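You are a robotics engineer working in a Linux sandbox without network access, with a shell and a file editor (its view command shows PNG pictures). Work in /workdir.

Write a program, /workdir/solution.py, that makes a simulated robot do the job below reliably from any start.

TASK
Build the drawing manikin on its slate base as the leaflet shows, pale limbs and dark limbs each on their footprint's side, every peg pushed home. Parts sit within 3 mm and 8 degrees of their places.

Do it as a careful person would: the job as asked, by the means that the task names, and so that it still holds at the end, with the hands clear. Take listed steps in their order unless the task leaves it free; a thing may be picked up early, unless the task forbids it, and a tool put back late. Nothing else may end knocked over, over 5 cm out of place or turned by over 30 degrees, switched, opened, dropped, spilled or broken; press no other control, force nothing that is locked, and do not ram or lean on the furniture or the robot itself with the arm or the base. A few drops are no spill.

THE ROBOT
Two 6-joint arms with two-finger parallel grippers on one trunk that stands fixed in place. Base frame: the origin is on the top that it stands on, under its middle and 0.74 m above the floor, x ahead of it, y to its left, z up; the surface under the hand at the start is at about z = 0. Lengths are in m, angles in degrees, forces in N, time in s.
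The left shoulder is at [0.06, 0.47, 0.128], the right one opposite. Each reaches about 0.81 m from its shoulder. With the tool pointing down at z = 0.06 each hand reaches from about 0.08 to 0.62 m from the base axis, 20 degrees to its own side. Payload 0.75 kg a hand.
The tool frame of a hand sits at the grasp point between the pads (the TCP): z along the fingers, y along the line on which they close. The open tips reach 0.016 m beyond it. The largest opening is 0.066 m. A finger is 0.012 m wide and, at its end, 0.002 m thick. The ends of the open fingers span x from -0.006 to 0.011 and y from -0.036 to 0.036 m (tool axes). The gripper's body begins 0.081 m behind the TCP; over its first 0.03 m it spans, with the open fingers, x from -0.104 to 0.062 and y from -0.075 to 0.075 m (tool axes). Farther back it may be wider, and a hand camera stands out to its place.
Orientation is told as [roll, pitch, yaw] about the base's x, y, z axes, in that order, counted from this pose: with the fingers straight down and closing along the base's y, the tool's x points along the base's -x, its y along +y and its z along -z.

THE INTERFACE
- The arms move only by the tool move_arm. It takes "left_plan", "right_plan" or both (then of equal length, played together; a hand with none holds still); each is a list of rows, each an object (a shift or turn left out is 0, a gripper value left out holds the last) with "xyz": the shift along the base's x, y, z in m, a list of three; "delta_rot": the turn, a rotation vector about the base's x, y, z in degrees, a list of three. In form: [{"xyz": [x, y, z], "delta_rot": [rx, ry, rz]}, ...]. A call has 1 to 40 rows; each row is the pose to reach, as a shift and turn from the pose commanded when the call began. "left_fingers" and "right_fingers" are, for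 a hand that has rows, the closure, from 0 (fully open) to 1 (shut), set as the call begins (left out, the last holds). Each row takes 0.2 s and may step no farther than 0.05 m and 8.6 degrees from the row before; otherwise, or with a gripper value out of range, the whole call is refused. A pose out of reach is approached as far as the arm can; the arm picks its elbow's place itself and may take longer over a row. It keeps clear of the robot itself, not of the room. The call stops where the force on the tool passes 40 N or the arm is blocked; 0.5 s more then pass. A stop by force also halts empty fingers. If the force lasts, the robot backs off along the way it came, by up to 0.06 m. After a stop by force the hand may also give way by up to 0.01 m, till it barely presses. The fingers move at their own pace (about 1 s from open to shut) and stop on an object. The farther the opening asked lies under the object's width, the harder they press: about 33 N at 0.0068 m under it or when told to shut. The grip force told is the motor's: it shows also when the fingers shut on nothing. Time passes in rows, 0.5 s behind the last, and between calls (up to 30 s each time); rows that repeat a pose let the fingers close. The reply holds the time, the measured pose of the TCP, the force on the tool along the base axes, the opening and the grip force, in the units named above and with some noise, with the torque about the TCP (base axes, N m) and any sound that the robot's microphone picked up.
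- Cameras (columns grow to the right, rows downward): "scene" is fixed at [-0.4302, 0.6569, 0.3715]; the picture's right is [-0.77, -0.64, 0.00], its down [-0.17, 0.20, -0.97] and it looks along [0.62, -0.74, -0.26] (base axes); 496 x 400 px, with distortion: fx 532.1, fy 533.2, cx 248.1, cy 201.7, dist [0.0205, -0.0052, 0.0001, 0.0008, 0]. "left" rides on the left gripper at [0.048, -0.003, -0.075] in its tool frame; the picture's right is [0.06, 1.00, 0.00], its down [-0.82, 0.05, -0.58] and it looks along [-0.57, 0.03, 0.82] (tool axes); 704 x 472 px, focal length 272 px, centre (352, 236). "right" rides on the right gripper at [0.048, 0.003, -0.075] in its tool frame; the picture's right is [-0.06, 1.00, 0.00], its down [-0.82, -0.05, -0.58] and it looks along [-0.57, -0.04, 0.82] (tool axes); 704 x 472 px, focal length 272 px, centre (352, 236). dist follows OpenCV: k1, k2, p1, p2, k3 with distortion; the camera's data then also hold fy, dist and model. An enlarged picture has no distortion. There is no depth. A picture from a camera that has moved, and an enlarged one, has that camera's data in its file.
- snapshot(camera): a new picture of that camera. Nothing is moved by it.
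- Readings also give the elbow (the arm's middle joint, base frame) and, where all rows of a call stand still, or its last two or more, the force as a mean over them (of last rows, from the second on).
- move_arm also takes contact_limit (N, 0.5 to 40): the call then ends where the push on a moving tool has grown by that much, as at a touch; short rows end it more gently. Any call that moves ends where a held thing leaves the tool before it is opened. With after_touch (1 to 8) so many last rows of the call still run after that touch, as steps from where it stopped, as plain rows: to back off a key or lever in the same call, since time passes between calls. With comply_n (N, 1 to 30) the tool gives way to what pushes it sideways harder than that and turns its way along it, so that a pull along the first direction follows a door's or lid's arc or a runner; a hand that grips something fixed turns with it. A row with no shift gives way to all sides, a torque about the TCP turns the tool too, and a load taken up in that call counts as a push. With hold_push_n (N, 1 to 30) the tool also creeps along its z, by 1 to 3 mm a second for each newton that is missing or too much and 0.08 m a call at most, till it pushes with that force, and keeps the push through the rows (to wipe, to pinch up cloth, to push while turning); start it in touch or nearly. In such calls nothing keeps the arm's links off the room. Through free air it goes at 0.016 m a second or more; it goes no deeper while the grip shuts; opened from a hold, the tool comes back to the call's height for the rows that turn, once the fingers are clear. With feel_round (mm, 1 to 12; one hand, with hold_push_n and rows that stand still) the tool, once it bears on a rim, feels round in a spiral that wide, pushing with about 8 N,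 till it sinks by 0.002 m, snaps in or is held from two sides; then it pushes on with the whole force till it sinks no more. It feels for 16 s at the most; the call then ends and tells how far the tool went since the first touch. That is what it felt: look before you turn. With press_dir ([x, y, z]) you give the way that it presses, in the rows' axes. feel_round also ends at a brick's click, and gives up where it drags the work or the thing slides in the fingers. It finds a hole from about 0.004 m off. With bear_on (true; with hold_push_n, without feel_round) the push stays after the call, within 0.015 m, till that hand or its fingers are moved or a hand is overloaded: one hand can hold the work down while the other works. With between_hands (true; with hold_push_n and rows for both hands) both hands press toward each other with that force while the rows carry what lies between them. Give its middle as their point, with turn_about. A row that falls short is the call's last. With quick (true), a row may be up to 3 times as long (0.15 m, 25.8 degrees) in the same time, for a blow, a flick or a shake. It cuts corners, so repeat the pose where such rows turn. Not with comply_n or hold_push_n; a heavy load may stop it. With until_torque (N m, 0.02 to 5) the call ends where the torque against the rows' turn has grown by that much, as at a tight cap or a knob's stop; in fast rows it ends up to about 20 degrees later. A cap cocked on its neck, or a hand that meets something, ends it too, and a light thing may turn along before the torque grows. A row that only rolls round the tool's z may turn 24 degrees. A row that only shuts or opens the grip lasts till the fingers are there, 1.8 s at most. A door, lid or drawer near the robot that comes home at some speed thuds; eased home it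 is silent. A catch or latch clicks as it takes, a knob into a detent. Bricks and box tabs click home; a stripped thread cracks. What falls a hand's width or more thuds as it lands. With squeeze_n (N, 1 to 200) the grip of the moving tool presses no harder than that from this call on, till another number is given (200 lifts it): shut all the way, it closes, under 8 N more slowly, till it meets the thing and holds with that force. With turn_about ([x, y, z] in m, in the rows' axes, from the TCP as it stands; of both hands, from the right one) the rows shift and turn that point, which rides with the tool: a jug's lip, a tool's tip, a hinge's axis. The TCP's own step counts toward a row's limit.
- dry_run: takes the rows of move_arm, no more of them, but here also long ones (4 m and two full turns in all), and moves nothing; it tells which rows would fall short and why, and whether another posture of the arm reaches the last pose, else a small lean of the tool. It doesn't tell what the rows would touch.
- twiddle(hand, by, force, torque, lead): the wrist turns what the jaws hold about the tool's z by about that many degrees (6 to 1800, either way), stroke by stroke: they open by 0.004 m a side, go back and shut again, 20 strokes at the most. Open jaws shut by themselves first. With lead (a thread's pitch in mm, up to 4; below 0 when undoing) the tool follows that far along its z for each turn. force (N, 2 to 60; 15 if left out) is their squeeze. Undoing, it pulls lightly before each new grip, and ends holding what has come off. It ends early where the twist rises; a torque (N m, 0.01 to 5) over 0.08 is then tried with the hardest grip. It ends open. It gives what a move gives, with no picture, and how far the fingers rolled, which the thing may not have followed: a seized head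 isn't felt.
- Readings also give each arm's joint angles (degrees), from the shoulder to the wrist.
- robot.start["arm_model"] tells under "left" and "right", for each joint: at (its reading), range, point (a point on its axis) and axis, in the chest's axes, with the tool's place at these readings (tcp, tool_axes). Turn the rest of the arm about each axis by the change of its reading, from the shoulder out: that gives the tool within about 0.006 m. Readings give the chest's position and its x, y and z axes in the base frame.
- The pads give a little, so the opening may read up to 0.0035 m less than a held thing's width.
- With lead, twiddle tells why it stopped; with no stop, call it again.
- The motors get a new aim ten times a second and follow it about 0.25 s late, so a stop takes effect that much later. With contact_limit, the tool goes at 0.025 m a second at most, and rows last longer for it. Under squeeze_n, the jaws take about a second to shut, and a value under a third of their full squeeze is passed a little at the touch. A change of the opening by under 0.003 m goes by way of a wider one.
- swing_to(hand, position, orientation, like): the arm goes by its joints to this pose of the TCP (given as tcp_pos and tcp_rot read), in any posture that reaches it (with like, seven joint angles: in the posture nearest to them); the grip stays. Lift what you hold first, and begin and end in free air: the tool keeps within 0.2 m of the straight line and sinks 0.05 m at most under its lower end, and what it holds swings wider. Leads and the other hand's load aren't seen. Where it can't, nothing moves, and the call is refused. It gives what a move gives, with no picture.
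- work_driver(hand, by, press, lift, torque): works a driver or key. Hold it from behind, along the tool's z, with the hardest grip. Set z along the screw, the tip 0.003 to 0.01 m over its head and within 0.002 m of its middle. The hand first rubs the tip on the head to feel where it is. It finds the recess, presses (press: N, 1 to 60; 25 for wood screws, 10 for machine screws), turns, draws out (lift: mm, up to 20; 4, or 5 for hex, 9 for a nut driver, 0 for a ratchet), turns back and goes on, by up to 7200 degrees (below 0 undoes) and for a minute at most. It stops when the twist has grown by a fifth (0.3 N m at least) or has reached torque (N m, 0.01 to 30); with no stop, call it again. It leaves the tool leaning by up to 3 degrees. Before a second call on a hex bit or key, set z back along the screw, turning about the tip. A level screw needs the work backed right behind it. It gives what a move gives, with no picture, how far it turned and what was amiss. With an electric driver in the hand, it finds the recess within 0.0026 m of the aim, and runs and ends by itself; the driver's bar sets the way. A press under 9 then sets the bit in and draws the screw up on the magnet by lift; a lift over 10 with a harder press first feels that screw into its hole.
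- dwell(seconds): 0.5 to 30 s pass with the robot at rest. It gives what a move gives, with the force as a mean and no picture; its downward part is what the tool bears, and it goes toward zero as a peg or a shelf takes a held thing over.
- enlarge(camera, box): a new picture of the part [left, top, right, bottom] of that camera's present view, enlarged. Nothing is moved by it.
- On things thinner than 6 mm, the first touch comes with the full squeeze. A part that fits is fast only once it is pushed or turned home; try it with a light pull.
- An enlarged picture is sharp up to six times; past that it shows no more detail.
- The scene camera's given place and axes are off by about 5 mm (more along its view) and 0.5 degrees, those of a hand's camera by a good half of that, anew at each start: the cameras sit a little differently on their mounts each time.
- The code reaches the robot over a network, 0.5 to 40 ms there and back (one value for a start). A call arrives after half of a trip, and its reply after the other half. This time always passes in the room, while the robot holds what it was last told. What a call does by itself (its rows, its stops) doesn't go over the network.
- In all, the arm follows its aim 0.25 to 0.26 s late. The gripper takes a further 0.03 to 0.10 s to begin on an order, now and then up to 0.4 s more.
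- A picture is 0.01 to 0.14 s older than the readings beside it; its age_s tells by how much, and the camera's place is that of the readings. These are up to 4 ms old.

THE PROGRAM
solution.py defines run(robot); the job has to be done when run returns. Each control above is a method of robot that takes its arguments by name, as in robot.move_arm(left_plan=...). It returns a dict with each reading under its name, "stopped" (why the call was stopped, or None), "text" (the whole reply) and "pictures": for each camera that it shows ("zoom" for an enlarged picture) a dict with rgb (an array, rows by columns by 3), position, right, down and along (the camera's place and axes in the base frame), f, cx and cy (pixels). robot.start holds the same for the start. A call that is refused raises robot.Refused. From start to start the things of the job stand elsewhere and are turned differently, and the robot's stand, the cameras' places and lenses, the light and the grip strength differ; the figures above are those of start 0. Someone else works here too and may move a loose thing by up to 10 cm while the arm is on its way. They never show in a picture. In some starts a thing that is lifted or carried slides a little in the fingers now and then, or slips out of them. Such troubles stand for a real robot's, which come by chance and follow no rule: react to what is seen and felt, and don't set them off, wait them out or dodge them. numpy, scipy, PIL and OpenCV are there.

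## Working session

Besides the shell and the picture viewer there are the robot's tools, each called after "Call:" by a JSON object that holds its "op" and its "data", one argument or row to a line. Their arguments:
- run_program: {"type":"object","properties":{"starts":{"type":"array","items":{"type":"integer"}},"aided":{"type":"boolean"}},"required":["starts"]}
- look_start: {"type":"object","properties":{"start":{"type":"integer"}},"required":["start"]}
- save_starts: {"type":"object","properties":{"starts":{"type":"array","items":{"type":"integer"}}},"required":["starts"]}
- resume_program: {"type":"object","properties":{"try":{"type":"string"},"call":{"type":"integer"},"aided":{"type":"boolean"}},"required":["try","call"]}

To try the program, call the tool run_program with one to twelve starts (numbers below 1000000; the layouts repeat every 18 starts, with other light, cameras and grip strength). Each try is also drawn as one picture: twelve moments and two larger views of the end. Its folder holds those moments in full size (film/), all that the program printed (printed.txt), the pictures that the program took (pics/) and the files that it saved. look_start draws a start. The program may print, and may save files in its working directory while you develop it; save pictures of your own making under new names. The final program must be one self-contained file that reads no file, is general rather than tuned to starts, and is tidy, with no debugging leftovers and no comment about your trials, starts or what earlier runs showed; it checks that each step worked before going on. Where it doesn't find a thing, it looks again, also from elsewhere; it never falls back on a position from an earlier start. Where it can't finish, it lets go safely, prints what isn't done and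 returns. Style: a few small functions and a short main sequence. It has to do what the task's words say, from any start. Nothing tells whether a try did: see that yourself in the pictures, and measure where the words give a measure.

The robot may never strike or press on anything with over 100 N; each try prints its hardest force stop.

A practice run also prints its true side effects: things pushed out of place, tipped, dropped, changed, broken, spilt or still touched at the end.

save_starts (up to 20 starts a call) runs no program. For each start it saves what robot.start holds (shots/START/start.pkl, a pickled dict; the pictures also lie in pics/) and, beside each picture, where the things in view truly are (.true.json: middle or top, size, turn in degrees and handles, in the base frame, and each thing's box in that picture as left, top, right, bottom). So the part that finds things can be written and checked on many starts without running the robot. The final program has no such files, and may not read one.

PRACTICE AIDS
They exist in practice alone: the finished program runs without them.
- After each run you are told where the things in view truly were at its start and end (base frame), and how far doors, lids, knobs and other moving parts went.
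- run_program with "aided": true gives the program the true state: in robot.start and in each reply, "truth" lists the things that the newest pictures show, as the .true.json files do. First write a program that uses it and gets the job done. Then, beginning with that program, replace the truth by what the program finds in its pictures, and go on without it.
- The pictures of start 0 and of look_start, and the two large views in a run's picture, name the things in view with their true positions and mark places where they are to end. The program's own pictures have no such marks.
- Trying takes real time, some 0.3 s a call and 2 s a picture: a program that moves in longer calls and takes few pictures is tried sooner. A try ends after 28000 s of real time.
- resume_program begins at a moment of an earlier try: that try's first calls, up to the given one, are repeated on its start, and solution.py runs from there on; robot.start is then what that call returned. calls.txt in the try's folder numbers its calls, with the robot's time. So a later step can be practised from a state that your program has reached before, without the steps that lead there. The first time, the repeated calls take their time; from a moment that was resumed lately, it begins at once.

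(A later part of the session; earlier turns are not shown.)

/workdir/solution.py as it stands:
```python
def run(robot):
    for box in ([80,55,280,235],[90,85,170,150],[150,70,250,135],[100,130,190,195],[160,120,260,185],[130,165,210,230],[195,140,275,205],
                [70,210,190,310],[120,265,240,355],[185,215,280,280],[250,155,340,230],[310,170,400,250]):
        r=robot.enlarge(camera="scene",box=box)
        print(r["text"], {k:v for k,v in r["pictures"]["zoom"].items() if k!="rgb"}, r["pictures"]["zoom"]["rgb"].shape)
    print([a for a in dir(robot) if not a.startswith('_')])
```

Call:
{"op": "run_program", "data": {
  "starts": [9]
}}

```text
start 9: the program ran to its end; ended at 0 s after 12 calls; force stops 0; side effects: none; picture: runs/002_start9/film.png
truly, at the start (base frame, m): manikin base middle [0.154, 0.066, 0.015], turned -99.0 degrees; pale manikin upper arm middle [0.116, 0.267, 0.022], turned 90.0 degrees; pale manikin forearm middle [0.171, 0.193, 0.042], turned -90.0 degrees; pale manikin hand middle [0.061, 0.265, 0.028], turned -90.0 degrees; dark manikin upper arm middle [0.107, -0.186, 0.022], turned -93.0 degrees; dark manikin forearm middle [0.166, -0.116, 0.042], turned -93.0 degrees; dark manikin hand middle [0.052, -0.181, 0.028], turned 87.0 degrees; manikin pelvis middle [0.221, 0.333, 0.039], turned -90.0 degrees; pale manikin foot middle [0.051, 0.198, 0.027], turned -90.0 degrees; pale manikin shin middle [0.186, 0.258, 0.051], turned -90.0 degrees; pale manikin thigh middle [0.236, 0.198, 0.053], turned -90.0 degrees; dark manikin foot middle [0.045, -0.114, 0.027], turned -93.0 degrees; dark manikin shin middle [0.177, -0.181, 0.051], turned -93.0 degrees; dark manikin thigh middle [0.23, -0.124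, 0.053], turned -93.0 degrees; manikin chest middle [0.208, -0.258, 0.045], turned -3.0 degrees; manikin neck middle [0.061, 0.338, 0.023], turned -90.0 degrees
truly, at the end (base frame, m): manikin base middle [0.154, 0.066, 0.015], turned -99.0 degrees; pale manikin upper arm middle [0.116, 0.267, 0.022], turned 90.0 degrees; pale manikin forearm middle [0.171, 0.193, 0.042], turned -90.0 degrees; pale manikin hand middle [0.061, 0.265, 0.028], turned -90.0 degrees; dark manikin upper arm middle [0.107, -0.186, 0.022], turned -93.0 degrees; dark manikin forearm middle [0.166, -0.116, 0.042], turned -93.0 degrees; dark manikin hand middle [0.052, -0.181, 0.028], turned 87.0 degrees; manikin pelvis middle [0.221, 0.333, 0.039], turned -90.0 degrees; pale manikin foot middle [0.051, 0.198, 0.027], turned -90.0 degrees; pale manikin shin middle [0.186, 0.258, 0.051], turned -90.0 degrees; pale manikin thigh middle [0.236, 0.198, 0.053], turned -90.0 degrees; dark manikin foot middle [0.045, -0.114, 0.027], turned -93.0 degrees; dark manikin shin middle [0.177, -0.181, 0.051], turned -93.0 degrees; dark manikin thigh middle [0.23, -0.124, 0.053], turned -93.0 degrees; manikin chest middle [0.208, -0.258, 0.045], turned -3.0 degrees; manikin neck middle [0.061, 0.338, 0.023], turned -90.0 degrees
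6356, -0.6167, -0.4644]), 'f': 2935.5, 'cx': 816.2, 'cy': 412.8, 'age_s': 0.046} (394, 496, 3)
4.96 times; it has an f, cx and cy of its own {'position': array([-0.5057,  0.6468,  0.5786]), 'right': array([-0.6963, -0.7177,  0.    ]), 'down': array([-0.3333,  0.3234, -0.8856]), 'along': array([ 0.6356, -0.6167, -0.4644]), 'f': 2637.7, 'cx': 436.7, 'cy': 440.4, 'age_s': 0.023} (394, 496, 3)
6.08 times; it has an f, cx and cy of its own {'position': array([-0.5057,  0.6468,  0.5786]), 'right': array([-0.6963, -0.7177,  0.    ]), 'down': array([-0.3333,  0.3234, -0.8856]), 'along': array([ 0.6356, -0.6167, -0.4644]), 'f': 3232.8, 'cx': 722.4, 'cy': 222.5, 'age_s': 0.043} (394, 496, 3)
6.08 times; it has an f, cx and cy of its own {'position': array([-0.5057,  0.6468,  0.5786]), 'right': array([-0.6963, -0.7177,  0.    ]), 'down': array([-0.3333,  0.3234, -0.8856]), 'along': array([ 0.6356, -0.6167, -0.4644]), 'f': 3232.8, 'cx': 327.6, 'cy': 373.9, 'age_s': 0.043} (394, 496, 3)
3.95 times; it has an f, cx and cy of its own {'position': array([-0.5057,  0.6468,  0.5786]), 'right': array([-0.6963, -0.7177,  0.    ]), 'down': array([-0.3333,  0.3234, -0.8856]), 'along': array([ 0.6356, -0.6167, -0.4644]), 'f': 2103.5, 'cx': 714.2, 'cy': -32.9, 'age_s': 0.019} (394, 496, 3)
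4.14 times; it has an f, cx and cy of its own {'position': array([-0.5057,  0.6468,  0.5786]), 'right': array([-0.6963, -0.7177,  0.    ]), 'down': array([-0.3333,  0.3234, -0.8856]), 'along': array([ 0.6356, -0.6167, -0.4644]), 'f': 2201.6, 'cx': 529.5, 'cy': -249.6, 'age_s': 0.029} (394, 496, 3)
5.22 times; it has an f, cx and cy of its own {'position': array([-0.5057,  0.6468,  0.5786]), 'right': array([-0.6963, -0.7177,  0.    ]), 'down': array([-0.3333,  0.3234, -0.8856]), 'along': array([ 0.6356, -0.6167, -0.4644]), 'f': 2777.4, 'cx': 329.3, 'cy': -41.4, 'age_s': 0.039} (394, 496, 3)
5.26 times; it has an f, cx and cy of its own {'position': array([-0.5057,  0.6468,  0.5786]), 'right': array([-0.6963, -0.7177,  0.    ]), 'down': array([-0.3333,  0.3234, -0.8856]), 'along': array([ 0.6356, -0.6167, -0.4644]), 'f': 2801.5, 'cx': 1.4, 'cy': 245.4, 'age_s': 0.016} (394, 496, 3)
4.94 times; it has an f, cx and cy of its own {'position': array([-0.5057,  0.6468,  0.5786]), 'right': array([-0.6963, -0.7177,  0.    ]), 'down': array([-0.3333,  0.3234, -0.8856]), 'along': array([ 0.6356, -0.6167, -0.4644]), 'f': 2630.4, 'cx': -279.7, 'cy': 156.1, 'age_s': 0.026} (394, 496, 3)
['Refused', 'start']
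```

```bash
cd /workdir; ls -R runs | head -60; cat runs/002_start9/calls.txt; cat > mont.py <<'EOF'
import sys
from PIL import Image, ImageDraw
def mont(files,out,cols=3,scale=1.0):
    ims=[Image.open(f).convert('RGB') for f in files]
    ims=[i.resize((int(i.width*scale),int(i.height*scale)),Image.LANCZOS) for i in ims]
    W=max(i.width for i in ims);H=max(i.height for i in ims)
    rows=(len(ims)+cols-1)//cols
    m=Image.new('RGB',(W*cols,H*rows))
    for k,i in enumerate(ims):
        m.paste(i,((k%cols)*W,(k//cols)*H))
        ImageDraw.Draw(m).text(((k%cols)*W+3,(k//cols)*H+3),files[k].split('/')[-1],fill=(255,255,0))
    m.save(out)
if __name__=='__main__':
    mont(sys.argv[4:],sys.argv[1],int(sys.argv[2]),float(sys.argv[3]))
EOF
python3 mont.py /tmp/a.png 3 1.2 $(ls runs/002_start9/pics/*zoom*.png | sed -n 2,7p); python3 mont.py /tmp/b.png 3 1.2 $(ls runs/002_start9/pics/*zoom*.png | sed -n '1p;8,12p')
```

```text
runs:
002_start9

runs/002_start9:
calls.txt
film
film.png
pics
printed.txt
solution.py

runs/002_start9/film:
00_0s.png
01_0s.png
02_0s.png
03_0s.png
04_0s.png
05_0s.png
06_0s.png
07_0s.png
08_0s.png
09_0s.png
10_0s.png
11_0s.png

runs/002_start9/pics:
000_left.json
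000_left.png
000_right.json
000_right.png
000_scene.json
000_scene.png
001_zoom.json
001_zoom.png
002_zoom.json
002_zoom.png
003_zoom.json
003_zoom.png
004_zoom.json
004_zoom.png
005_zoom.json
005_zoom.png
006_zoom.json
006_zoom.png
007_zoom.json
007_zoom.png
008_zoom.json
008_zoom.png
009_zoom.json
009_zoom.png
010_zoom.json
010_zoom.png
011_zoom.json
011_zoom.png
012_zoom.json
012_zoom.png
1 0.1 s enlarge
2 0.1 s enlarge
3 0.1 s enlarge
4 0.1 s enlarge
5 0.1 s enlarge
6 0.1 s enlarge
7 0.1 s enlarge
8 0.1 s enlarge
9 0.1 s enlarge
10 0.1 s enlarge
11 0.1 s enlarge
12 0.2 s enlarge
```

View /tmp/a.png

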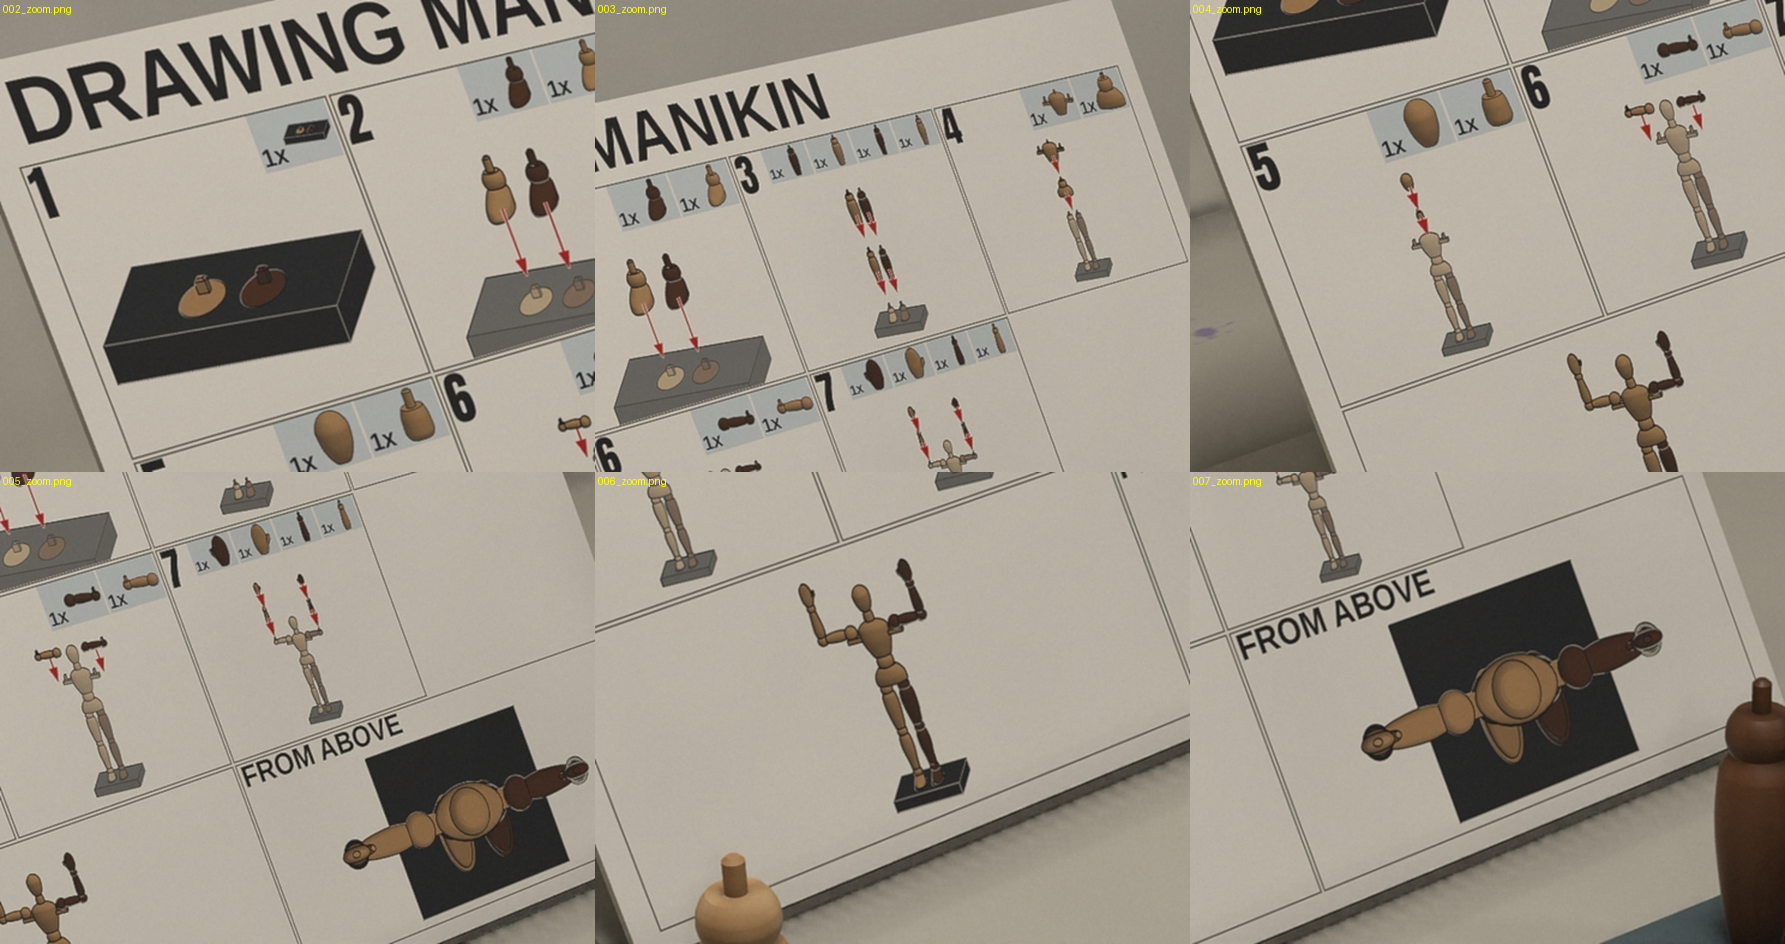

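View /tmp/b.png

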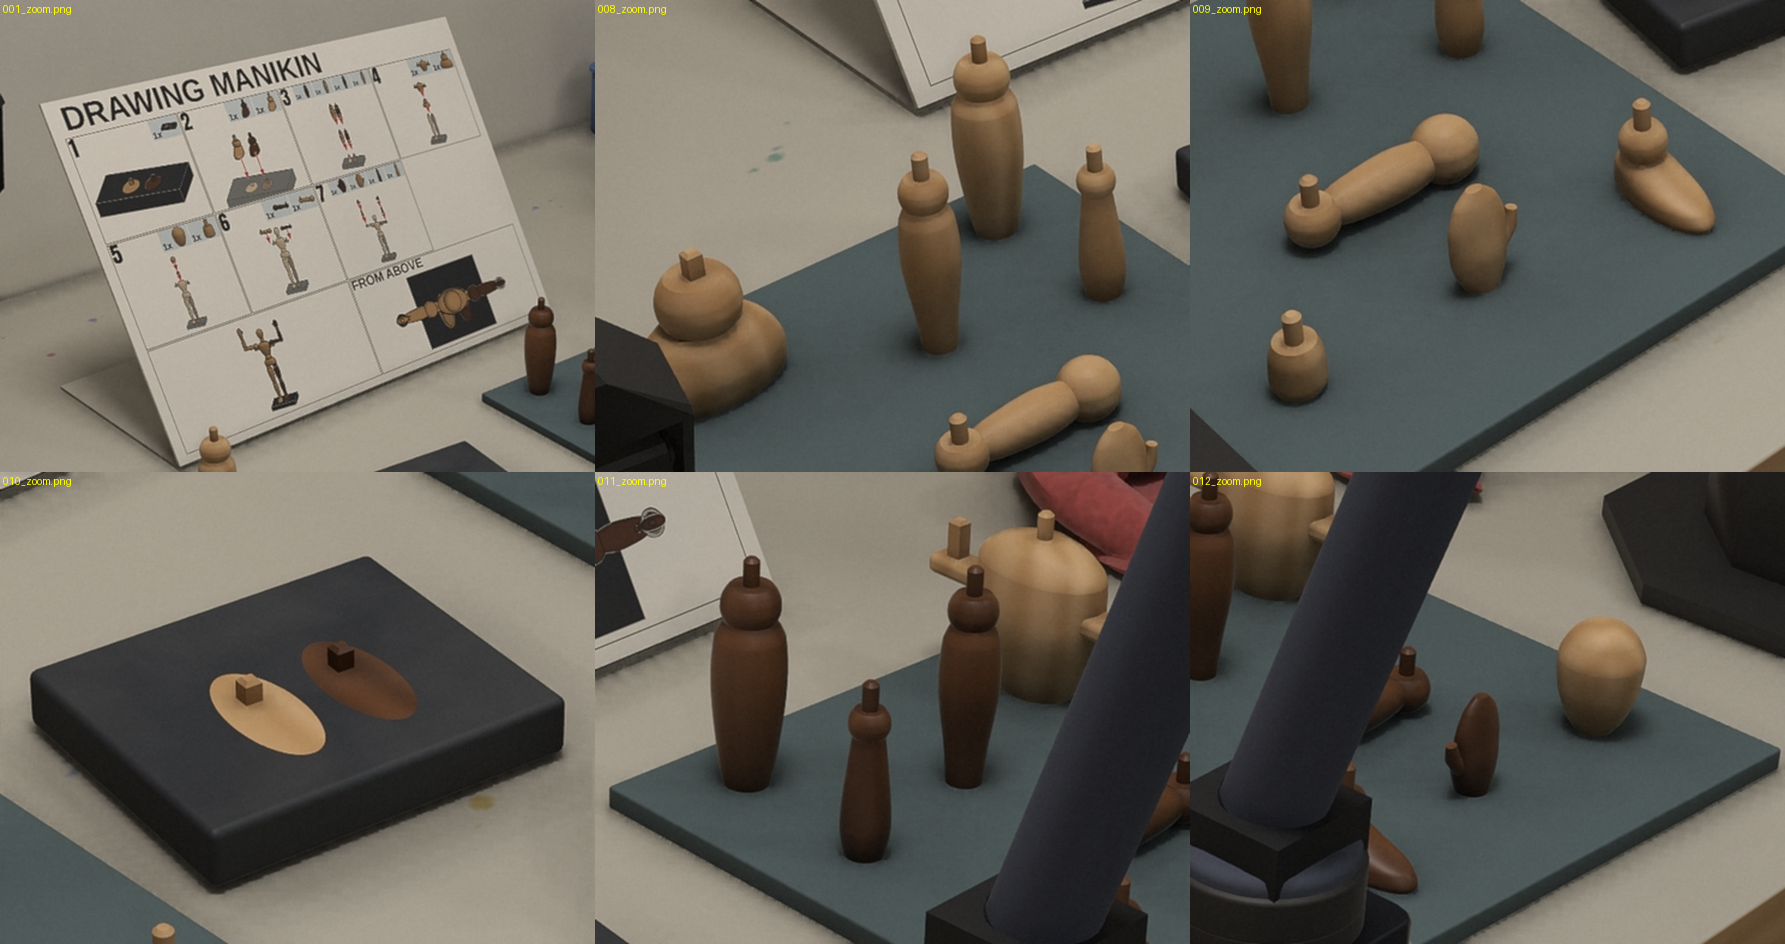

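View /workdir/runs/002_start9/film.png

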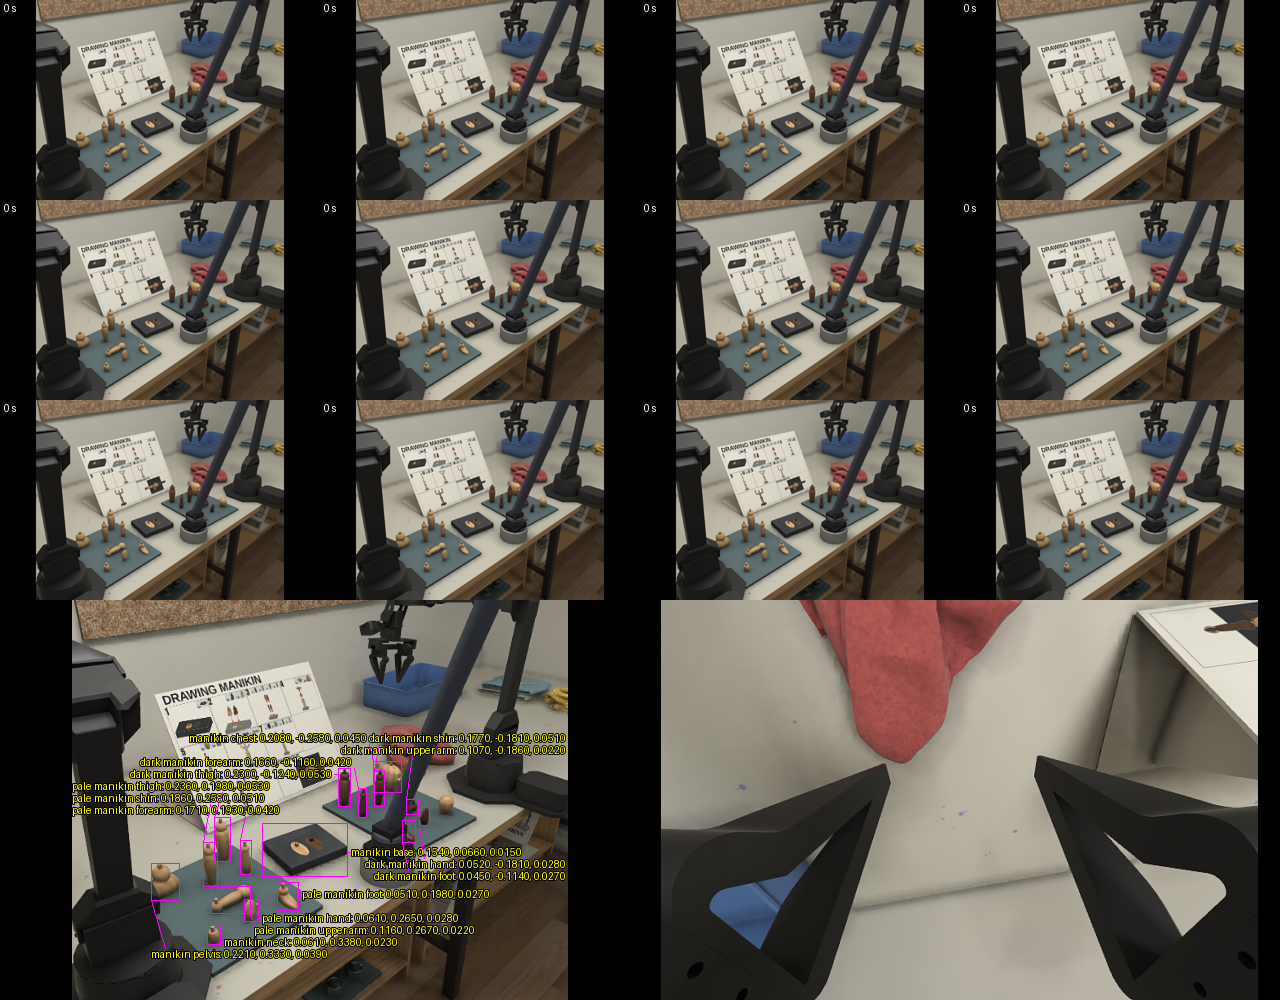

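Call:
{"op": "look_start", "data": {
  "start": 9
}}

```text
t: 0.0
left_tcp_pos: [0.3153, 0.4322, 0.3213]
left_tcp_rot: [0.1, 0.5, 0.1]
left_contact_force: [-0.5, 0.0, -0.5]
left_wrist_torque: [0.01, 0.02, 0.02]
left_width: 0.066
left_grip_force: 0.0
left_joint angles: [8.4, -16.2, 0.0, 89.1, 0.0, 107.7, 8.4]
left_elbow: [0.0339, 0.4741, 0.4331]
right_tcp_pos: [0.3955, -0.47, 0.2034]
right_tcp_rot: [-0.2, 0.8, 0.3]
right_contact_force: [-0.1, -0.6, -0.4]
right_wrist_torque: [0.0, 0.01, 0.0]
right_width: 0.066
right_grip_force: 0.2
right_joint angles: [0.1, -3.8, 0.0, 99.2, -0.2, 85.4, -0.2]
right_elbow: [0.0999, -0.4702, 0.431]
chest position: [0.0, -0.0, 0.1282]
chest axes: [[1.0, 0.0, 0.0], [0.0, 1.0, 0.0], [0.0, 0.0, 1.0]]
pictures: runs/003_start9/pics/000_scene.png, runs/003_start9/pics/000_right.png, runs/003_start9/pics/000_left.png
```

```bash
cd /workdir; mkdir -p dev; cat > dev/kin.py <<'EOF'
import numpy as np, time, pickle
from scipy.spatial.transform import Rotation as Rot
SIGN = {"left": 1.0, "right": -1.0}
DOWN = np.diag([-1.0, 1.0, -1.0])
def rx(a): c,s=np.cos(a),np.sin(a); return np.array([[1,0,0],[0,c,-s],[0,s,c]])
def ry(a): c,s=np.cos(a),np.sin(a); return np.array([[c,0,s],[0,1,0],[-s,0,c]])
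def rz(a): c,s=np.cos(a),np.sin(a); return np.array([[c,-s,0],[s,c,0],[0,0,1]])
def pose(R=np.eye(3),p=(0,0,0)):
    T=np.eye(4);T[:3,:3]=R;T[:3,3]=p;return T
UP=np.array([0.05955,0,0.3]); FORE=0.3; HAND=0.1998
def shoulder(side): return np.array([0.06,0.47*SIGN[side],0.128])
def joints(r,side):
    q=np.radians(np.array(r[side+"_joint angles"])[[0,1,3,4,5,6]])
    if side=="left": q=q*np.array([-1,1,1,-1,1,-1])
    return q
def fk(side,q,links=False):
    p0=shoulder(side);R0=rz(q[0]);R1=R0@ry(q[1]);p2=p0+R1@UP
    R2=R1@ry(q[2]-np.pi/2);p4=p2+R2[:,0]*FORE
    R3=R2@rx(q[3]);R4=R3@ry(q[4]);R5=R4@rx(q[5])
    T=pose(R5@ry(np.pi/2),p4+R5[:,0]*HAND)
    if links: return T,[p0,p0,p2,p4,p4,p4],[R0[:,2],R1[:,1],R2[:,1],R3[:,0],R4[:,1],R5[:,0]]
    return T
def ik(side,T):
    w=T[:3,3]-HAND*T[:3,2]-shoulder(side)
    q0=np.arctan2(w[1],w[0]);r=np.hypot(w[0],w[1]);d=np.hypot(r,w[2]);L=np.linalg.norm(UP);off=np.arctan2(UP[0],UP[2])
    if d>L+FORE-1e-4: return None
    a=np.arccos((L*L+d*d-FORE**2)/(2*L*d));e=np.arccos((L*L+FORE**2-d*d)/(2*L*FORE))
    q1=np.arctan2(r,w[2])-a-off;q2=np.pi-e+off
    M=(rz(q0)@ry(q1+q2-np.pi/2)).T@T[:3,:3]@ry(-np.pi/2)
    q4=np.arccos(np.clip(M[0,0],-1,1));q3=np.arctan2(M[1,0],-M[2,0]);q5=np.arctan2(M[0,1],M[0,2])
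    return np.array([q0,q1,q2,q3,q4,q5])
def read_pose(r,side):
    return pose(Rot.from_euler('xyz',r[side+"_tcp_rot"],degrees=True).as_matrix()@DOWN,r[side+"_tcp_pos"])
def rpy(T): return Rot.from_matrix(T[:3,:3]@DOWN).as_euler('xyz',degrees=True)
def tool(p,heading,tilt):
    return pose(rz(np.radians(heading))@ry(-np.radians(tilt))@DOWN,p)
def row(T0,T):
    return {"xyz":[float(v) for v in T[:3,3]-T0[:3,3]],"delta_rot":[float(v) for v in Rot.from_matrix(T[:3,:3]@T0[:3,:3].T).as_rotvec(degrees=True)]}
def between(A,B,s):
    v=Rot.from_matrix(B[:3,:3]@A[:3,:3].T).as_rotvec()
    return pose(Rot.from_rotvec(v*s).as_matrix()@A[:3,:3],A[:3,3]+(B[:3,3]-A[:3,3])*s)
def line(A,B,step=0.03,turn=6):
    n=int(max(1,np.ceil(np.linalg.norm(B[:3,3]-A[:3,3])/step),np.ceil(np.degrees(Rot.from_matrix(B[:3,:3]@A[:3,:3].T).magnitude())/turn)))
    return [between(A,B,(i+1)/n) for i in range(n)]
class Log:
    def __init__(s,robot): s.r=robot;s.log=[];s.start=robot.start;s.Refused=robot.Refused;s.cmd={};s.last=robot.start
    def call(s,name,**kw):
        t=time.time();r=getattr(s.r,name)(**kw)
        d={k:v for k,v in r.items() if k!='pictures'}
        d['pics']={k:{a:b for a,b in v.items() if a!='rgb'} for k,v in r.get('pictures',{}).items()} if name in('snapshot','enlarge') else list(r.get('pictures',{}).keys())
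        if 'left_tcp_pos' in r: s.last=r
        s.log.append(dict(name=name,kw=kw,reply=d,real=time.time()-t,cmd={k:v.copy() for k,v in s.cmd.items()}));return r
    def swing(s,side,T):
        s.cmd[side]=T
        return s.call('swing_to',hand=side,position=[float(v) for v in T[:3,3]],orientation=[float(v) for v in rpy(T)])
    def play(s,side,Ts,fingers=None,**kw):
        for i in range(0,len(Ts),40):
            part=Ts[i:i+40];a={side+'_plan':[row(s.cmd[side],T) for T in part]}
            if fingers is not None: a[side+'_fingers']=fingers
            s.cmd[side]=part[-1];r=s.call('move_arm',**a,**kw)
        return r
    def go(s,side,T,step=0.03,turn=6,hold=0,**kw): return s.play(side,line(s.cmd[side],T,step,turn)+[T]*hold,**kw)
    def save(s): pickle.dump(s.log,open('log.pkl','wb'))
EOF
python3 - <<'EOF'
import sys;sys.path.insert(0,'dev')
from kin import *
np.set_printoptions(precision=4,suppress=True)
for s in range(6):
    d=pickle.load(open(f'shots/{s}/start.pkl','rb'))
    for side in SIGN:
        q=joints(d,side);T=fk(side,q);A=read_pose(d,side)
        print(side,(T[:3,3]-A[:3,3])*1000,rpy(T)-rpy(A),np.degrees(ik(side,A)-q))
        c=d['pictures'][side];print('   cam',A[:3,:3].T@(c['position']-A[:3,3]),A[:3,:3].T@c['along'],A[:3,:3].T@c['right'],c['f'],c['rgb'].shape, c.get('dist'))
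EOF
cat > dev/e1.py <<'EOF'
def run(robot):
    L=Log(robot)
    side='left'
    T=tool([0.2,0.15,0.25],-70,30)
    r=L.swing(side,T);print(r['text'],r.keys(),L.log[-1]['real'])
    r=L.go(side,tool([0.2,0.1,0.2],-70,30));print(r['text'],r.keys(),L.log[-1]['real'],list(r['pictures']))
    q0=ik(side,L.cmd[side])
    for j in range(6):
        for d in [0.2,0.4,0.6,0.8,1.0,1.5,2,3,2.8,2.6,2.4,2.2,2.0,1.5,1.0,0.5,0,-1,-2,0]:
            q=q0.copy();q[j]+=np.radians(d)
            r=L.play(side,[fk(side,q)])
    r=L.call('dwell',seconds=3);print(r['text'])
    r=L.call('snapshot',camera='left');print(r['text'],r.keys())
    r=L.call('dry_run',left_plan=[{"xyz":[0,0,0.4]}]);print(r['text'],r.keys())
    L.save()
EOF
cat dev/kin.py dev/e1.py > solution.py
```

```text
left [0.248  0.0423 0.4624] [-0.0713 -0.0053  0.0027] [-0.0468  0.0016  0.0879  0.04   -0.0301 -0.0366]
   cam [ 0.0477 -0.0029 -0.0739] [-0.5753  0.0343  0.8173] [ 0.0587  0.9983 -0.0005] 271.6 (472, 704, 3) None
right [ 0.0082 -0.0244  0.3843] [ 0.0027 -0.0004  0.006 ] [ 0.0057 -0.0046  0.0787 -0.0025 -0.0737  0.0113]
   cam [ 0.0479  0.0036 -0.0752] [-0.5748 -0.0354  0.8175] [-0.0619  0.9981 -0.0001] 271.6 (472, 704, 3) None
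left [-0.2488 -0.3226  0.131 ] [ 0.0111  0.0475 -0.0976] [ 0.0474 -0.0349  0.0713  0.0218 -0.0798 -0.0502]
   cam [ 0.0475 -0.0031 -0.0739] [-0.5728  0.0362  0.8189] [ 0.0619  0.9981 -0.0007] 271.6 (472, 704, 3) None
right [-0.2105 -0.2477 -0.022 ] [0.0102 0.0097 0.0459] [-0.0025  0.0883 -0.1418 -0.0132  0.0575  0.0403]
   cam [ 0.0475  0.002  -0.0752] [-0.5738 -0.0332  0.8183] [-0.0574  0.9984  0.0003] 271.6 (472, 704, 3) None
left [-0.3709 -0.0399 -0.0419] [-0.0047  0.008  -0.0876] [ 0.0364  0.0449 -0.0771  0.0085  0.0311 -0.0503]
   cam [ 0.0476 -0.0028 -0.0738] [-0.5739  0.0338  0.8182] [0.0607 0.9982 0.0014] 271.6 (472, 704, 3) None
right [ 0.1522 -0.2382  0.2276] [0.0413 0.081  0.0147] [ 0.0779 -0.0032  0.0485 -0.0892 -0.0643  0.0772]
   cam [ 0.0475  0.0022 -0.0753] [-0.5733 -0.0345  0.8186] [-0.0589  0.9983  0.0007] 271.6 (472, 704, 3) None
left [-0.1268  0.2852  0.2576] [-0.0196  0.0397  0.0027] [-0.0527  0.0224  0.027   0.0413 -0.0694 -0.0363]
   cam [ 0.0476 -0.0029 -0.0742] [-0.5737  0.0331  0.8185] [0.0594 0.9982 0.0012] 271.6 (472, 704, 3) None
right [-0.2541  0.1237  0.4827] [0.1358 0.0845 0.1311] [ 0.0201  0.0683 -0.028  -0.1426  0.0438  0.1024]
   cam [ 0.0467  0.0025 -0.0755] [-0.5736 -0.0347  0.8185] [-0.0606  0.9981 -0.    ] 271.6 (472, 704, 3) None
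left [-0.0529  0.2984 -0.3318] [0.0902 0.0797 0.0015] [-0.0062 -0.0194 -0.0481 -0.0763 -0.0294 -0.032 ]
   cam [ 0.0474 -0.0029 -0.0739] [-0.5744  0.0355  0.8178] [ 0.0599  0.9982 -0.0012] 271.6 (472, 704, 3) None
right [-0.2327  0.0047 -0.1196] [-0.0007  0.0997  0.0157] [-0.0013 -0.0236  0.0028  0.0007 -0.0788  0.0146]
   cam [ 0.0468  0.0029 -0.0753] [-0.5737 -0.0336  0.8184] [-0.0601  0.9982 -0.0011] 271.6 (472, 704, 3) None
left [ 0.0327 -0.0997 -0.1882] [ 0.0273  0.0684 -0.0375] [ 0.0125 -0.0458  0.0032  0.006  -0.0309 -0.023 ]
   cam [ 0.0472 -0.0033 -0.0735] [-0.5742  0.0356  0.818 ] [ 0.0604  0.9982 -0.0011] 271.6 (472, 704, 3) None
right [-0.0565 -0.0815 -0.1942] [-0.0005 -0.0003  0.016 ] [ 0.0134  0.0073 -0.0456  0.001   0.0387  0.0292]
   cam [ 0.0474  0.0024 -0.0751] [-0.5745 -0.0333  0.8178] [-0.0603  0.9982 -0.0017] 271.6 (472, 704, 3) None
```

Call:
{"op": "run_program", "data": {
  "starts": [9],
  "aided": true
}}

```text
start 9: the program ran to its end; ended at 93 s after 125 calls; force stops 0; side effects: none; picture: runs/004_start9/film.png
truly, at the start (base frame, m): manikin base middle [0.154, 0.066, 0.015], turned -99.0 degrees; pale manikin upper arm middle [0.116, 0.267, 0.022], turned 90.0 degrees; pale manikin forearm middle [0.171, 0.193, 0.042], turned -90.0 degrees; pale manikin hand middle [0.061, 0.265, 0.028], turned -90.0 degrees; dark manikin upper arm middle [0.107, -0.186, 0.022], turned -93.0 degrees; dark manikin forearm middle [0.166, -0.116, 0.042], turned -93.0 degrees; dark manikin hand middle [0.052, -0.181, 0.028], turned 87.0 degrees; manikin pelvis middle [0.221, 0.333, 0.039], turned -90.0 degrees; pale manikin foot middle [0.051, 0.198, 0.027], turned -90.0 degrees; pale manikin shin middle [0.186,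 0.258, 0.051], turned -90.0 degrees; pale manikin thigh middle [0.236, 0.198, 0.053], turned -90.0 degrees; dark manikin foot middle [0.045, -0.114, 0.027], turned -93.0 degrees; dark manikin shin middle [0.177, -0.181, 0.051], turned -93.0 degrees; dark manikin thigh middle [0.23, -0.124, 0.053], turned -93.0 degrees; manikin chest middle [0.208, -0.258, 0.045], turned -3.0 degrees; manikin neck middle [0.061, 0.338, 0.023], turned -90.0 degrees
truly, at the end (base frame, m): manikin base middle [0.154, 0.066, 0.015], turned -99.0 degrees; pale manikin upper arm middle [0.116, 0.267, 0.022], turned 90.0 degrees; pale manikin forearm middle [0.171, 0.193, 0.042], turned -90.0 degrees; pale manikin hand middle [0.061, 0.265, 0.028], turned -90.0 degrees; dark manikin upper arm middle [0.107, -0.186, 0.022], turned -93.0 degrees; dark manikin forearm middle [0.166, -0.116, 0.042], turned -93.0 degrees; dark manikin hand middle [0.052, -0.181, 0.028], turned 87.0 degrees; manikin pelvis middle [0.221, 0.333, 0.039], turned -90.0 degrees; pale manikin foot middle [0.051, 0.198, 0.027], turned -90.0 degrees; pale manikin shin middle [0.186, 0.258, 0.051], turned -90.0 degrees; pale manikin thigh middle [0.236, 0.198, 0.053], turned -90.0 degrees; dark manikin foot middle [0.045, -0.114, 0.027], turned -93.0 degrees; dark manikin shin middle [0.177, -0.181, 0.051], turned -93.0 degrees; dark manikin thigh middle [0.23, -0.124, 0.053], turned -93.0 degrees; manikin chest middle [0.208, -0.258, 0.045], turned -3.0 degrees; manikin neck middle [0.061, 0.338, 0.023], turned -90.0 degrees
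elbow', 'right_tcp_pos', 'right_tcp_rot', 'right_contact_force', 'right_wrist_torque', 'right_width', 'right_grip_force', 'right_joint angles', 'right_elbow', 'chest position', 'chest axes', 'truth', 'pictures']) 0.7786746025085449
t: 3.0
left_tcp_pos: [0.2001, 0.1029, 0.1976]
left_tcp_rot: [-0.1, -29.3, -70.1]
left_contact_force: [-0.1, 0.5, 2.6]
left_wrist_torque: [0.21, 0.18, -0.02]
left_width: 0.066
left_grip_force: 0.0
left_joint angles: [68.7, -10.9, 0.0, 112.9, 1.1, 48.8, -2.0]
left_elbow: [0.0609, 0.4679, 0.434]
right_tcp_pos: [0.3955, -0.47, 0.2035]
right_tcp_rot: [-0.2, 0.8, 0.3]
right_contact_force: [-4.5, -1.0, -2.0]
right_wrist_torque: [0.08, -0.32, -0.01]
right_width: 0.066
right_grip_force: 0.0
right_joint angles: [0.1, -3.8, 0.0, 99.1, -0.2, 85.5, -0.2]
right_elbow: [0.0999, -0.4702, 0.431]
left joints allow a turn about the tool's z of: [170.0, -170.0]
chest position: [0.0, -0.0, 0.1282]
chest axes: [[1.0, 0.0, 0.0], [0.0, 1.0, 0.0], [0.0, 0.0, 1.0]] dict_keys(['stopped', 'text', 't', 'left_tcp_pos', 'left_tcp_rot', 'left_contact_force', 'left_wrist_torque', 'left_width', 'left_grip_force', 'left_joint angles', 'left_elbow', 'right_tcp_pos', 'right_tcp_rot', 'right_contact_force', 'right_wrist_torque', 'right_width', 'right_grip_force', 'right_joint angles', 'right_elbow', "left joints allow a turn about the tool's z of", 'chest position', 'chest axes', 'truth', 'pictures']) 0.44767284393310547 []
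t: 93.3
left_tcp_pos: [0.1995, 0.1021, 0.1932]
left_tcp_rot: [-0.1, -29.0, -69.6]
left_contact_force: [1.7, -2.0, 0.0]
left_mean force: [1.23, -1.67, 0.36]
left_wrist_torque: [-0.03, 0.05, 0.06]
left_width: 0.066
left_grip_force: 0.0
left_joint angles: [69.1, -10.5, 0.0, 113.2, 0.5, 48.4, -0.8]
left_elbow: [0.0611, 0.4661, 0.434]
right_tcp_pos: [0.3956, -0.4702, 0.2033]
right_tcp_rot: [-0.2, 1.0, 0.3]
right_contact_force: [-0.3, -0.5, -0.5]
right_mean force: [-0.19, -0.02, 0.03]
right_wrist_torque: [-0.01, 0.01, -0.01]
right_width: 0.066
right_grip_force: 0.0
right_joint angles: [0.1, -3.6, 0.0, 99.0, -0.2, 85.7, -0.2]
right_elbow: [0.1008, -0.4699, 0.431]
chest position: [0.0, -0.0, 0.1282]
chest axes: [[1.0, 0.0, 0.0], [0.0, 1.0, 0.0], [0.0, 0.0, 1.0]]
taken dict_keys(['stopped', 'text', 'taken', 'truth', 'pictures'])
left hand would fall short: row 1 (row 1: the arm is stretched; short by 0.116 m and 0.0 degrees; no clear posture reaches the last pose from here) dict_keys(['stopped', 'text', 'left hand would fall short', 'truth', 'pictures'])
```

```bash
cd /workdir; ls runs/004_start9 runs/004_start9/pics; python3 - <<'EOF'
import sys;sys.path.insert(0,'dev')
from kin import *
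np.set_printoptions(precision=2,suppress=True,linewidth=200)
L=pickle.load(open('runs/004_start9/log.pkl','rb'))
print(np.mean([l['real'] for l in L]),L[-2]['real'],L[-1]['real'])
q0=ik('left',L[1]['cmd']['left']);print(np.degrees(q0))
for j in range(6):
    ls=L[2+j*20:22+j*20]
    print(j,'cmd',np.array([np.degrees(ik('left',l['cmd']['left'])-q0)[j] for l in ls]))
    print(j,'got',np.array([np.degrees(joints(l['reply'],'left')-q0)[j] for l in ls]))
    print(j,'ik ',np.array([np.degrees(ik('left',read_pose(l['reply'],'left'))-q0)[j] for l in ls]))
print(np.array([l['reply']['right_tcp_pos'] for l in L[:120:6]]).T*1000)
print(np.array([l['reply']['right_joint angles'] for l in L[:120:6]]).T)
print(np.array([l['reply']['right_contact_force'] for l in L[:120:6]]).T)
print(str(L[-2]['reply']['truth'])[:900])
EOF
```

```text
runs/004_start9:
calls.txt
film
film.png
log.pkl
pics
printed.txt
solution.py

runs/004_start9/pics:
000_left.json
000_left.png
000_right.json
000_right.png
000_scene.json
000_scene.png
141_left.json
141_left.png
0.3665952377319336 0.8834877014160156 0.10696887969970703
[-69.03 -10.86 112.56  -0.65  48.31   1.27]
0 cmd [ 0.2  0.4  0.6  0.8  1.   1.5  2.   3.   2.8  2.6  2.4  2.2  2.   1.5  1.   0.5  0.  -1.  -2.   0. ]
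0 got [ 0.33  0.33  0.33  0.63  0.83  1.43  1.73  2.93  2.63  2.63  2.33  2.23  1.93  1.63  0.93  0.53  0.13 -0.87 -1.97  0.03]
0 ik  [ 0.35  0.3   0.28  0.57  0.8   1.42  1.77  2.95  2.69  2.65  2.37  2.27  1.96  1.59  0.98  0.56  0.11 -0.91 -1.93  0.  ]
1 cmd [ 0.2  0.4  0.6  0.8  1.   1.5  2.   3.   2.8  2.6  2.4  2.2  2.   1.5  1.   0.5  0.  -1.  -2.   0. ]
1 got [ 0.26  0.56  0.66  0.96  1.06  1.66  1.96  3.26  3.26  3.26  3.26  3.26  3.16  2.66  2.16  1.66  1.06  0.06 -1.04  0.06]
1 ik  [ 0.28  0.55  0.64  0.95  0.96  1.69  1.88  3.16  3.2   3.21  3.16  3.17  3.12  2.59  2.13  1.65  1.09  0.06 -1.05 -0.03]
2 cmd [ 0.2  0.4  0.6  0.8  1.   1.5  2.   3.   2.8  2.6  2.4  2.2  2.   1.5  1.   0.5  0.  -1.  -2.   0. ]
2 got [ 0.54  0.54  0.94  1.24  1.24  1.64  2.24  3.14  3.24  3.24  3.24  2.94  2.84  2.74  1.94  1.54  1.04 -0.06 -1.06  0.34]
2 ik  [ 0.57  0.57  0.94  1.23  1.26  1.66  2.23  3.15  3.17  3.26  3.26  2.91  2.88  2.66  1.9   1.51  1.07 -0.04 -0.96  0.27]
3 cmd [ 0.2  0.4  0.6  0.8  1.   1.5  2.   3.   2.8  2.6  2.4  2.2  2.   1.5  1.   0.5  0.  -1.  -2.   0. ]
3 got [-0.05 -0.05  0.25  0.65  0.65  1.25  1.85  2.85  2.95  3.05  2.75  2.25  2.25  1.55  1.15  0.35  0.35 -0.55 -1.75 -0.15]
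3 ik  [-0.03 -0.04  0.15  0.71  0.71  1.14  1.87  2.83  2.88  2.98  2.86  2.22  2.22  1.65  1.17  0.27  0.27 -0.47 -1.82 -0.25]
4 cmd [ 0.2  0.4  0.6  0.8  1.   1.5  2.   3.   2.8  2.6  2.4  2.2  2.   1.5  1.   0.5 -0.  -1.  -2.  -0. ]
4 got [ 0.19  0.19  0.59  0.59  0.89  1.29  1.49  2.99  2.99  2.99  2.59  2.59  2.59  2.19  1.29  1.09  0.49 -0.51 -1.41 -0.21]
4 ik  [ 0.13  0.13  0.56  0.54  0.85  1.19  1.46  2.87  3.    3.    2.4   2.42  2.44  2.1   1.17  1.    0.45 -0.55 -1.46 -0.27]
5 cmd [ 0.2  0.4  0.6  0.8  1.   1.5  2.   3.   2.8  2.6  2.4  2.2  2.   1.5  1.   0.5 -0.  -1.  -2.  -0. ]
5 got [ 0.33  0.13  0.83  0.43  1.13  1.13  1.33  2.73  2.73  2.83  2.83  1.93  2.23  1.83  1.13  0.13  0.13 -0.37 -1.87 -0.57]
5 ik  [ 0.18  0.16  0.79  0.47  1.02  1.14  1.24  2.71  2.71  2.71  2.7   1.91  2.14  1.81  0.98  0.04  0.16 -0.5  -1.82 -0.62]
[[ 395.5  395.6  395.6  395.6  395.6  395.6  395.6  395.6  395.6  395.6  395.6  395.6  395.6  395.6  395.6  395.6  395.6  395.6  395.6  395.6]
 [-470.  -470.1 -470.1 -470.1 -470.1 -470.1 -470.1 -470.1 -470.1 -470.1 -470.1 -470.1 -470.1 -470.1 -470.1 -470.1 -470.1 -470.1 -470.2 -470.2]
 [ 203.5  203.6  203.7  203.7  203.7  203.6  203.6  203.6  203.5  203.5  203.5  203.4  203.4  203.4  203.4  203.3  203.3  203.3  203.3  203.3]]
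[[ 0.1  0.1  0.1  0.1  0.1  0.1  0.1  0.1  0.1  0.1  0.1  0.1  0.1  0.1  0.1  0.1  0.1  0.1  0.1  0.1]
 [-3.8 -3.8 -3.7 -3.7 -3.7 -3.7 -3.7 -3.7 -3.6 -3.6 -3.6 -3.6 -3.6 -3.6 -3.6 -3.6 -3.6 -3.6 -3.6 -3.6]
 [ 0.   0.   0.   0.   0.   0.   0.   0.   0.   0.   0.   0.   0.   0.   0.   0.   0.   0.   0.   0. ]
 [99.2 99.1 99.1 99.  99.  99.  99.  99.  99.  99.  99.  99.  99.  99.  99.  99.  99.  99.  99.  99. ]
 [-0.2 -0.2 -0.2 -0.2 -0.2 -0.2 -0.2 -0.2 -0.2 -0.2 -0.2 -0.2 -0.2 -0.2 -0.2 -0.2 -0.2 -0.2 -0.2 -0.2]
 [85.5 85.5 85.5 85.6 85.6 85.6 85.6 85.6 85.6 85.7 85.7 85.7 85.7 85.7 85.7 85.7 85.7 85.7 85.7 85.7]
 [-0.2 -0.2 -0.2 -0.2 -0.2 -0.2 -0.2 -0.2 -0.2 -0.2 -0.2 -0.2 -0.2 -0.2 -0.2 -0.2 -0.2 -0.2 -0.2 -0.2]]
[[-3.6 -3.4 -2.  -2.3 -1.4 -2.  -1.7 -1.3 -0.2 -0.6 -1.7 -0.9 -0.8 -0.6  0.1  0.1 -0.7  0.4 -0.5  0.2]
 [-0.6 -0.3  0.6  0.7 -0.4  0.3 -0.4 -0.3  0.9  0.  -0.9  0.4 -0.6 -0.5  0.2 -0.1 -0.8 -1.1 -0.2  0.7]
 [-3.  -1.8 -1.5 -1.2 -0.7 -0.6 -0.4 -0.4  0.2 -0.2 -0.3  0.1  0.3 -0.1 -0.7  0.2 -0.8 -0.1 -0.4 -0.2]]
[{'name': 'manikin base', 'centre': [0.154, 0.066, 0.015], 'size': [0.13, 0.11, 0.03], 'yaw': -99.0, 'tilt': 0, 'foot_top_z': [0.0, 0.03]}, {'name': 'pale manikin upper arm', 'centre': [0.116, 0.267, 0.022], 'size': [0.075, 0.024, 0.026], 'yaw': 90.0, 'tilt': 0, 'foot_top_z': [0.009, 0.035]}, {'name': 'pale manikin forearm', 'centre': [0.171, 0.193, 0.042], 'size': [0.018, 0.018, 0.066], 'yaw': -90.0, 'tilt': 0, 'foot_top_z': [0.009, 0.076]}, {'name': 'pale manikin hand', 'centre': [0.061, 0.265, 0.028], 'size': [0.028, 0.013, 0.038], 'yaw': -90.0, 'tilt': 0, 'foot_top_z': [0.009, 0.047]}, {'name': 'dark manikin upper arm', 'centre': [0.107, -0.186, 0.022], 'size': [0.075, 0.024, 0.026], 'yaw': -93.0, 'tilt': 0, 'foot_top_z': [0.009, 0.035]}, {'name': 'dark manikin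 forearm', 'centre': [0.166, -0.116, 0.042], 'size': [0.018, 0.018, 0.066], 'yaw': -93.0, 'tilt': 0, 'foot_top_z': [0.009, 0.
```

```bash
cd /workdir; cat > dev/e2.py <<'EOF'
def run(robot):
    L=Log(robot)
    for side,s,ym in (('left',1,0.265),('right',-1,-0.19)):
        for p,h,t in (([0.17,ym-0.02*s,0.22],-60*s,0),([0.15,ym+0.04*s,0.2],-90*s,-20),([0.18,ym,0.16],-150*s,10),([0.16,0.066+0.05*s,0.14],-90*s,0),([0.16,0.066,0.10],-90*s,30),([0.16,0.066,0.25],-90*s,45)):
            T=tool(p,h,t)
            try: r=L.swing(side,T)
            except robot.Refused as e: print(side,p,h,t,e);continue
            L.call('snapshot',camera=side)
        L.call('enlarge',camera='scene',box=[160,50,300,170])
        L.swing(side,tool([0.3,0.4*s,0.25],0,0))
    L.save()
EOF
cat dev/kin.py dev/e2.py > solution.py
```

```text
(no output)
```

Call:
{"op": "run_program", "data": {
  "starts": [9],
  "aided": true
}}

```text
start 9: the program ran to its end; ended at 22 s after 28 calls; force stops 0; side effects: none; picture: runs/005_start9/film.png
truly, at the start (base frame, m): manikin base middle [0.154, 0.066, 0.015], turned -99.0 degrees; pale manikin upper arm middle [0.116, 0.267, 0.022], turned 90.0 degrees; pale manikin forearm middle [0.171, 0.193, 0.042], turned -90.0 degrees; pale manikin hand middle [0.061, 0.265, 0.028], turned -90.0 degrees; dark manikin upper arm middle [0.107, -0.186, 0.022], turned -93.0 degrees; dark manikin forearm middle [0.166, -0.116, 0.042], turned -93.0 degrees; dark manikin hand middle [0.052, -0.181, 0.028], turned 87.0 degrees; manikin pelvis middle [0.221, 0.333, 0.039], turned -90.0 degrees; pale manikin foot middle [0.051, 0.198, 0.027], turned -90.0 degrees; pale manikin shin middle [0.186, 0.258, 0.051], turned -90.0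 degrees; pale manikin thigh middle [0.236, 0.198, 0.053], turned -90.0 degrees; dark manikin foot middle [0.045, -0.114, 0.027], turned -93.0 degrees; dark manikin shin middle [0.177, -0.181, 0.051], turned -93.0 degrees; dark manikin thigh middle [0.23, -0.124, 0.053], turned -93.0 degrees; manikin chest middle [0.208, -0.258, 0.045], turned -3.0 degrees; manikin neck middle [0.061, 0.338, 0.023], turned -90.0 degrees
truly, at the end (base frame, m): manikin base middle [0.154, 0.066, 0.015], turned -99.0 degrees; pale manikin upper arm middle [0.116, 0.267, 0.022], turned 90.0 degrees; pale manikin forearm middle [0.171, 0.193, 0.042], turned -90.0 degrees; pale manikin hand middle [0.061, 0.265, 0.028], turned -90.0 degrees; dark manikin upper arm middle [0.107, -0.186, 0.022], turned -93.0 degrees; dark manikin forearm middle [0.166, -0.116, 0.042], turned -93.0 degrees; dark manikin hand middle [0.052, -0.181, 0.028], turned 87.0 degrees; manikin pelvis middle [0.221, 0.333, 0.039], turned -90.0 degrees; pale manikin foot middle [0.051, 0.198, 0.027], turned -90.0 degrees; pale manikin shin middle [0.186, 0.258, 0.051], turned -90.0 degrees; pale manikin thigh middle [0.236, 0.198, 0.053], turned -90.0 degrees; dark manikin foot middle [0.045, -0.114, 0.027], turned -93.0 degrees; dark manikin shin middle [0.177, -0.181, 0.051], turned -93.0 degrees; dark manikin thigh middle [0.23, -0.124, 0.053], turned -93.0 degrees; manikin chest middle [0.208, -0.258, 0.045], turned -3.0 degrees; manikin neck middle [0.061, 0.338, 0.023], turned -90.0 degrees
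```

```bash
cd /workdir; d=$(ls -d runs/* | tail -1); python3 mont.py /tmp/a.png 3 0.85 $(ls $d/pics/*left.png | tail -n +2);python3 mont.py /tmp/b.png 3 0.85 $(ls $d/pics/*right.png | tail -n +2) $d/pics/*zoom.png; cat $d/printed.txt
```

```text
(no output)
```

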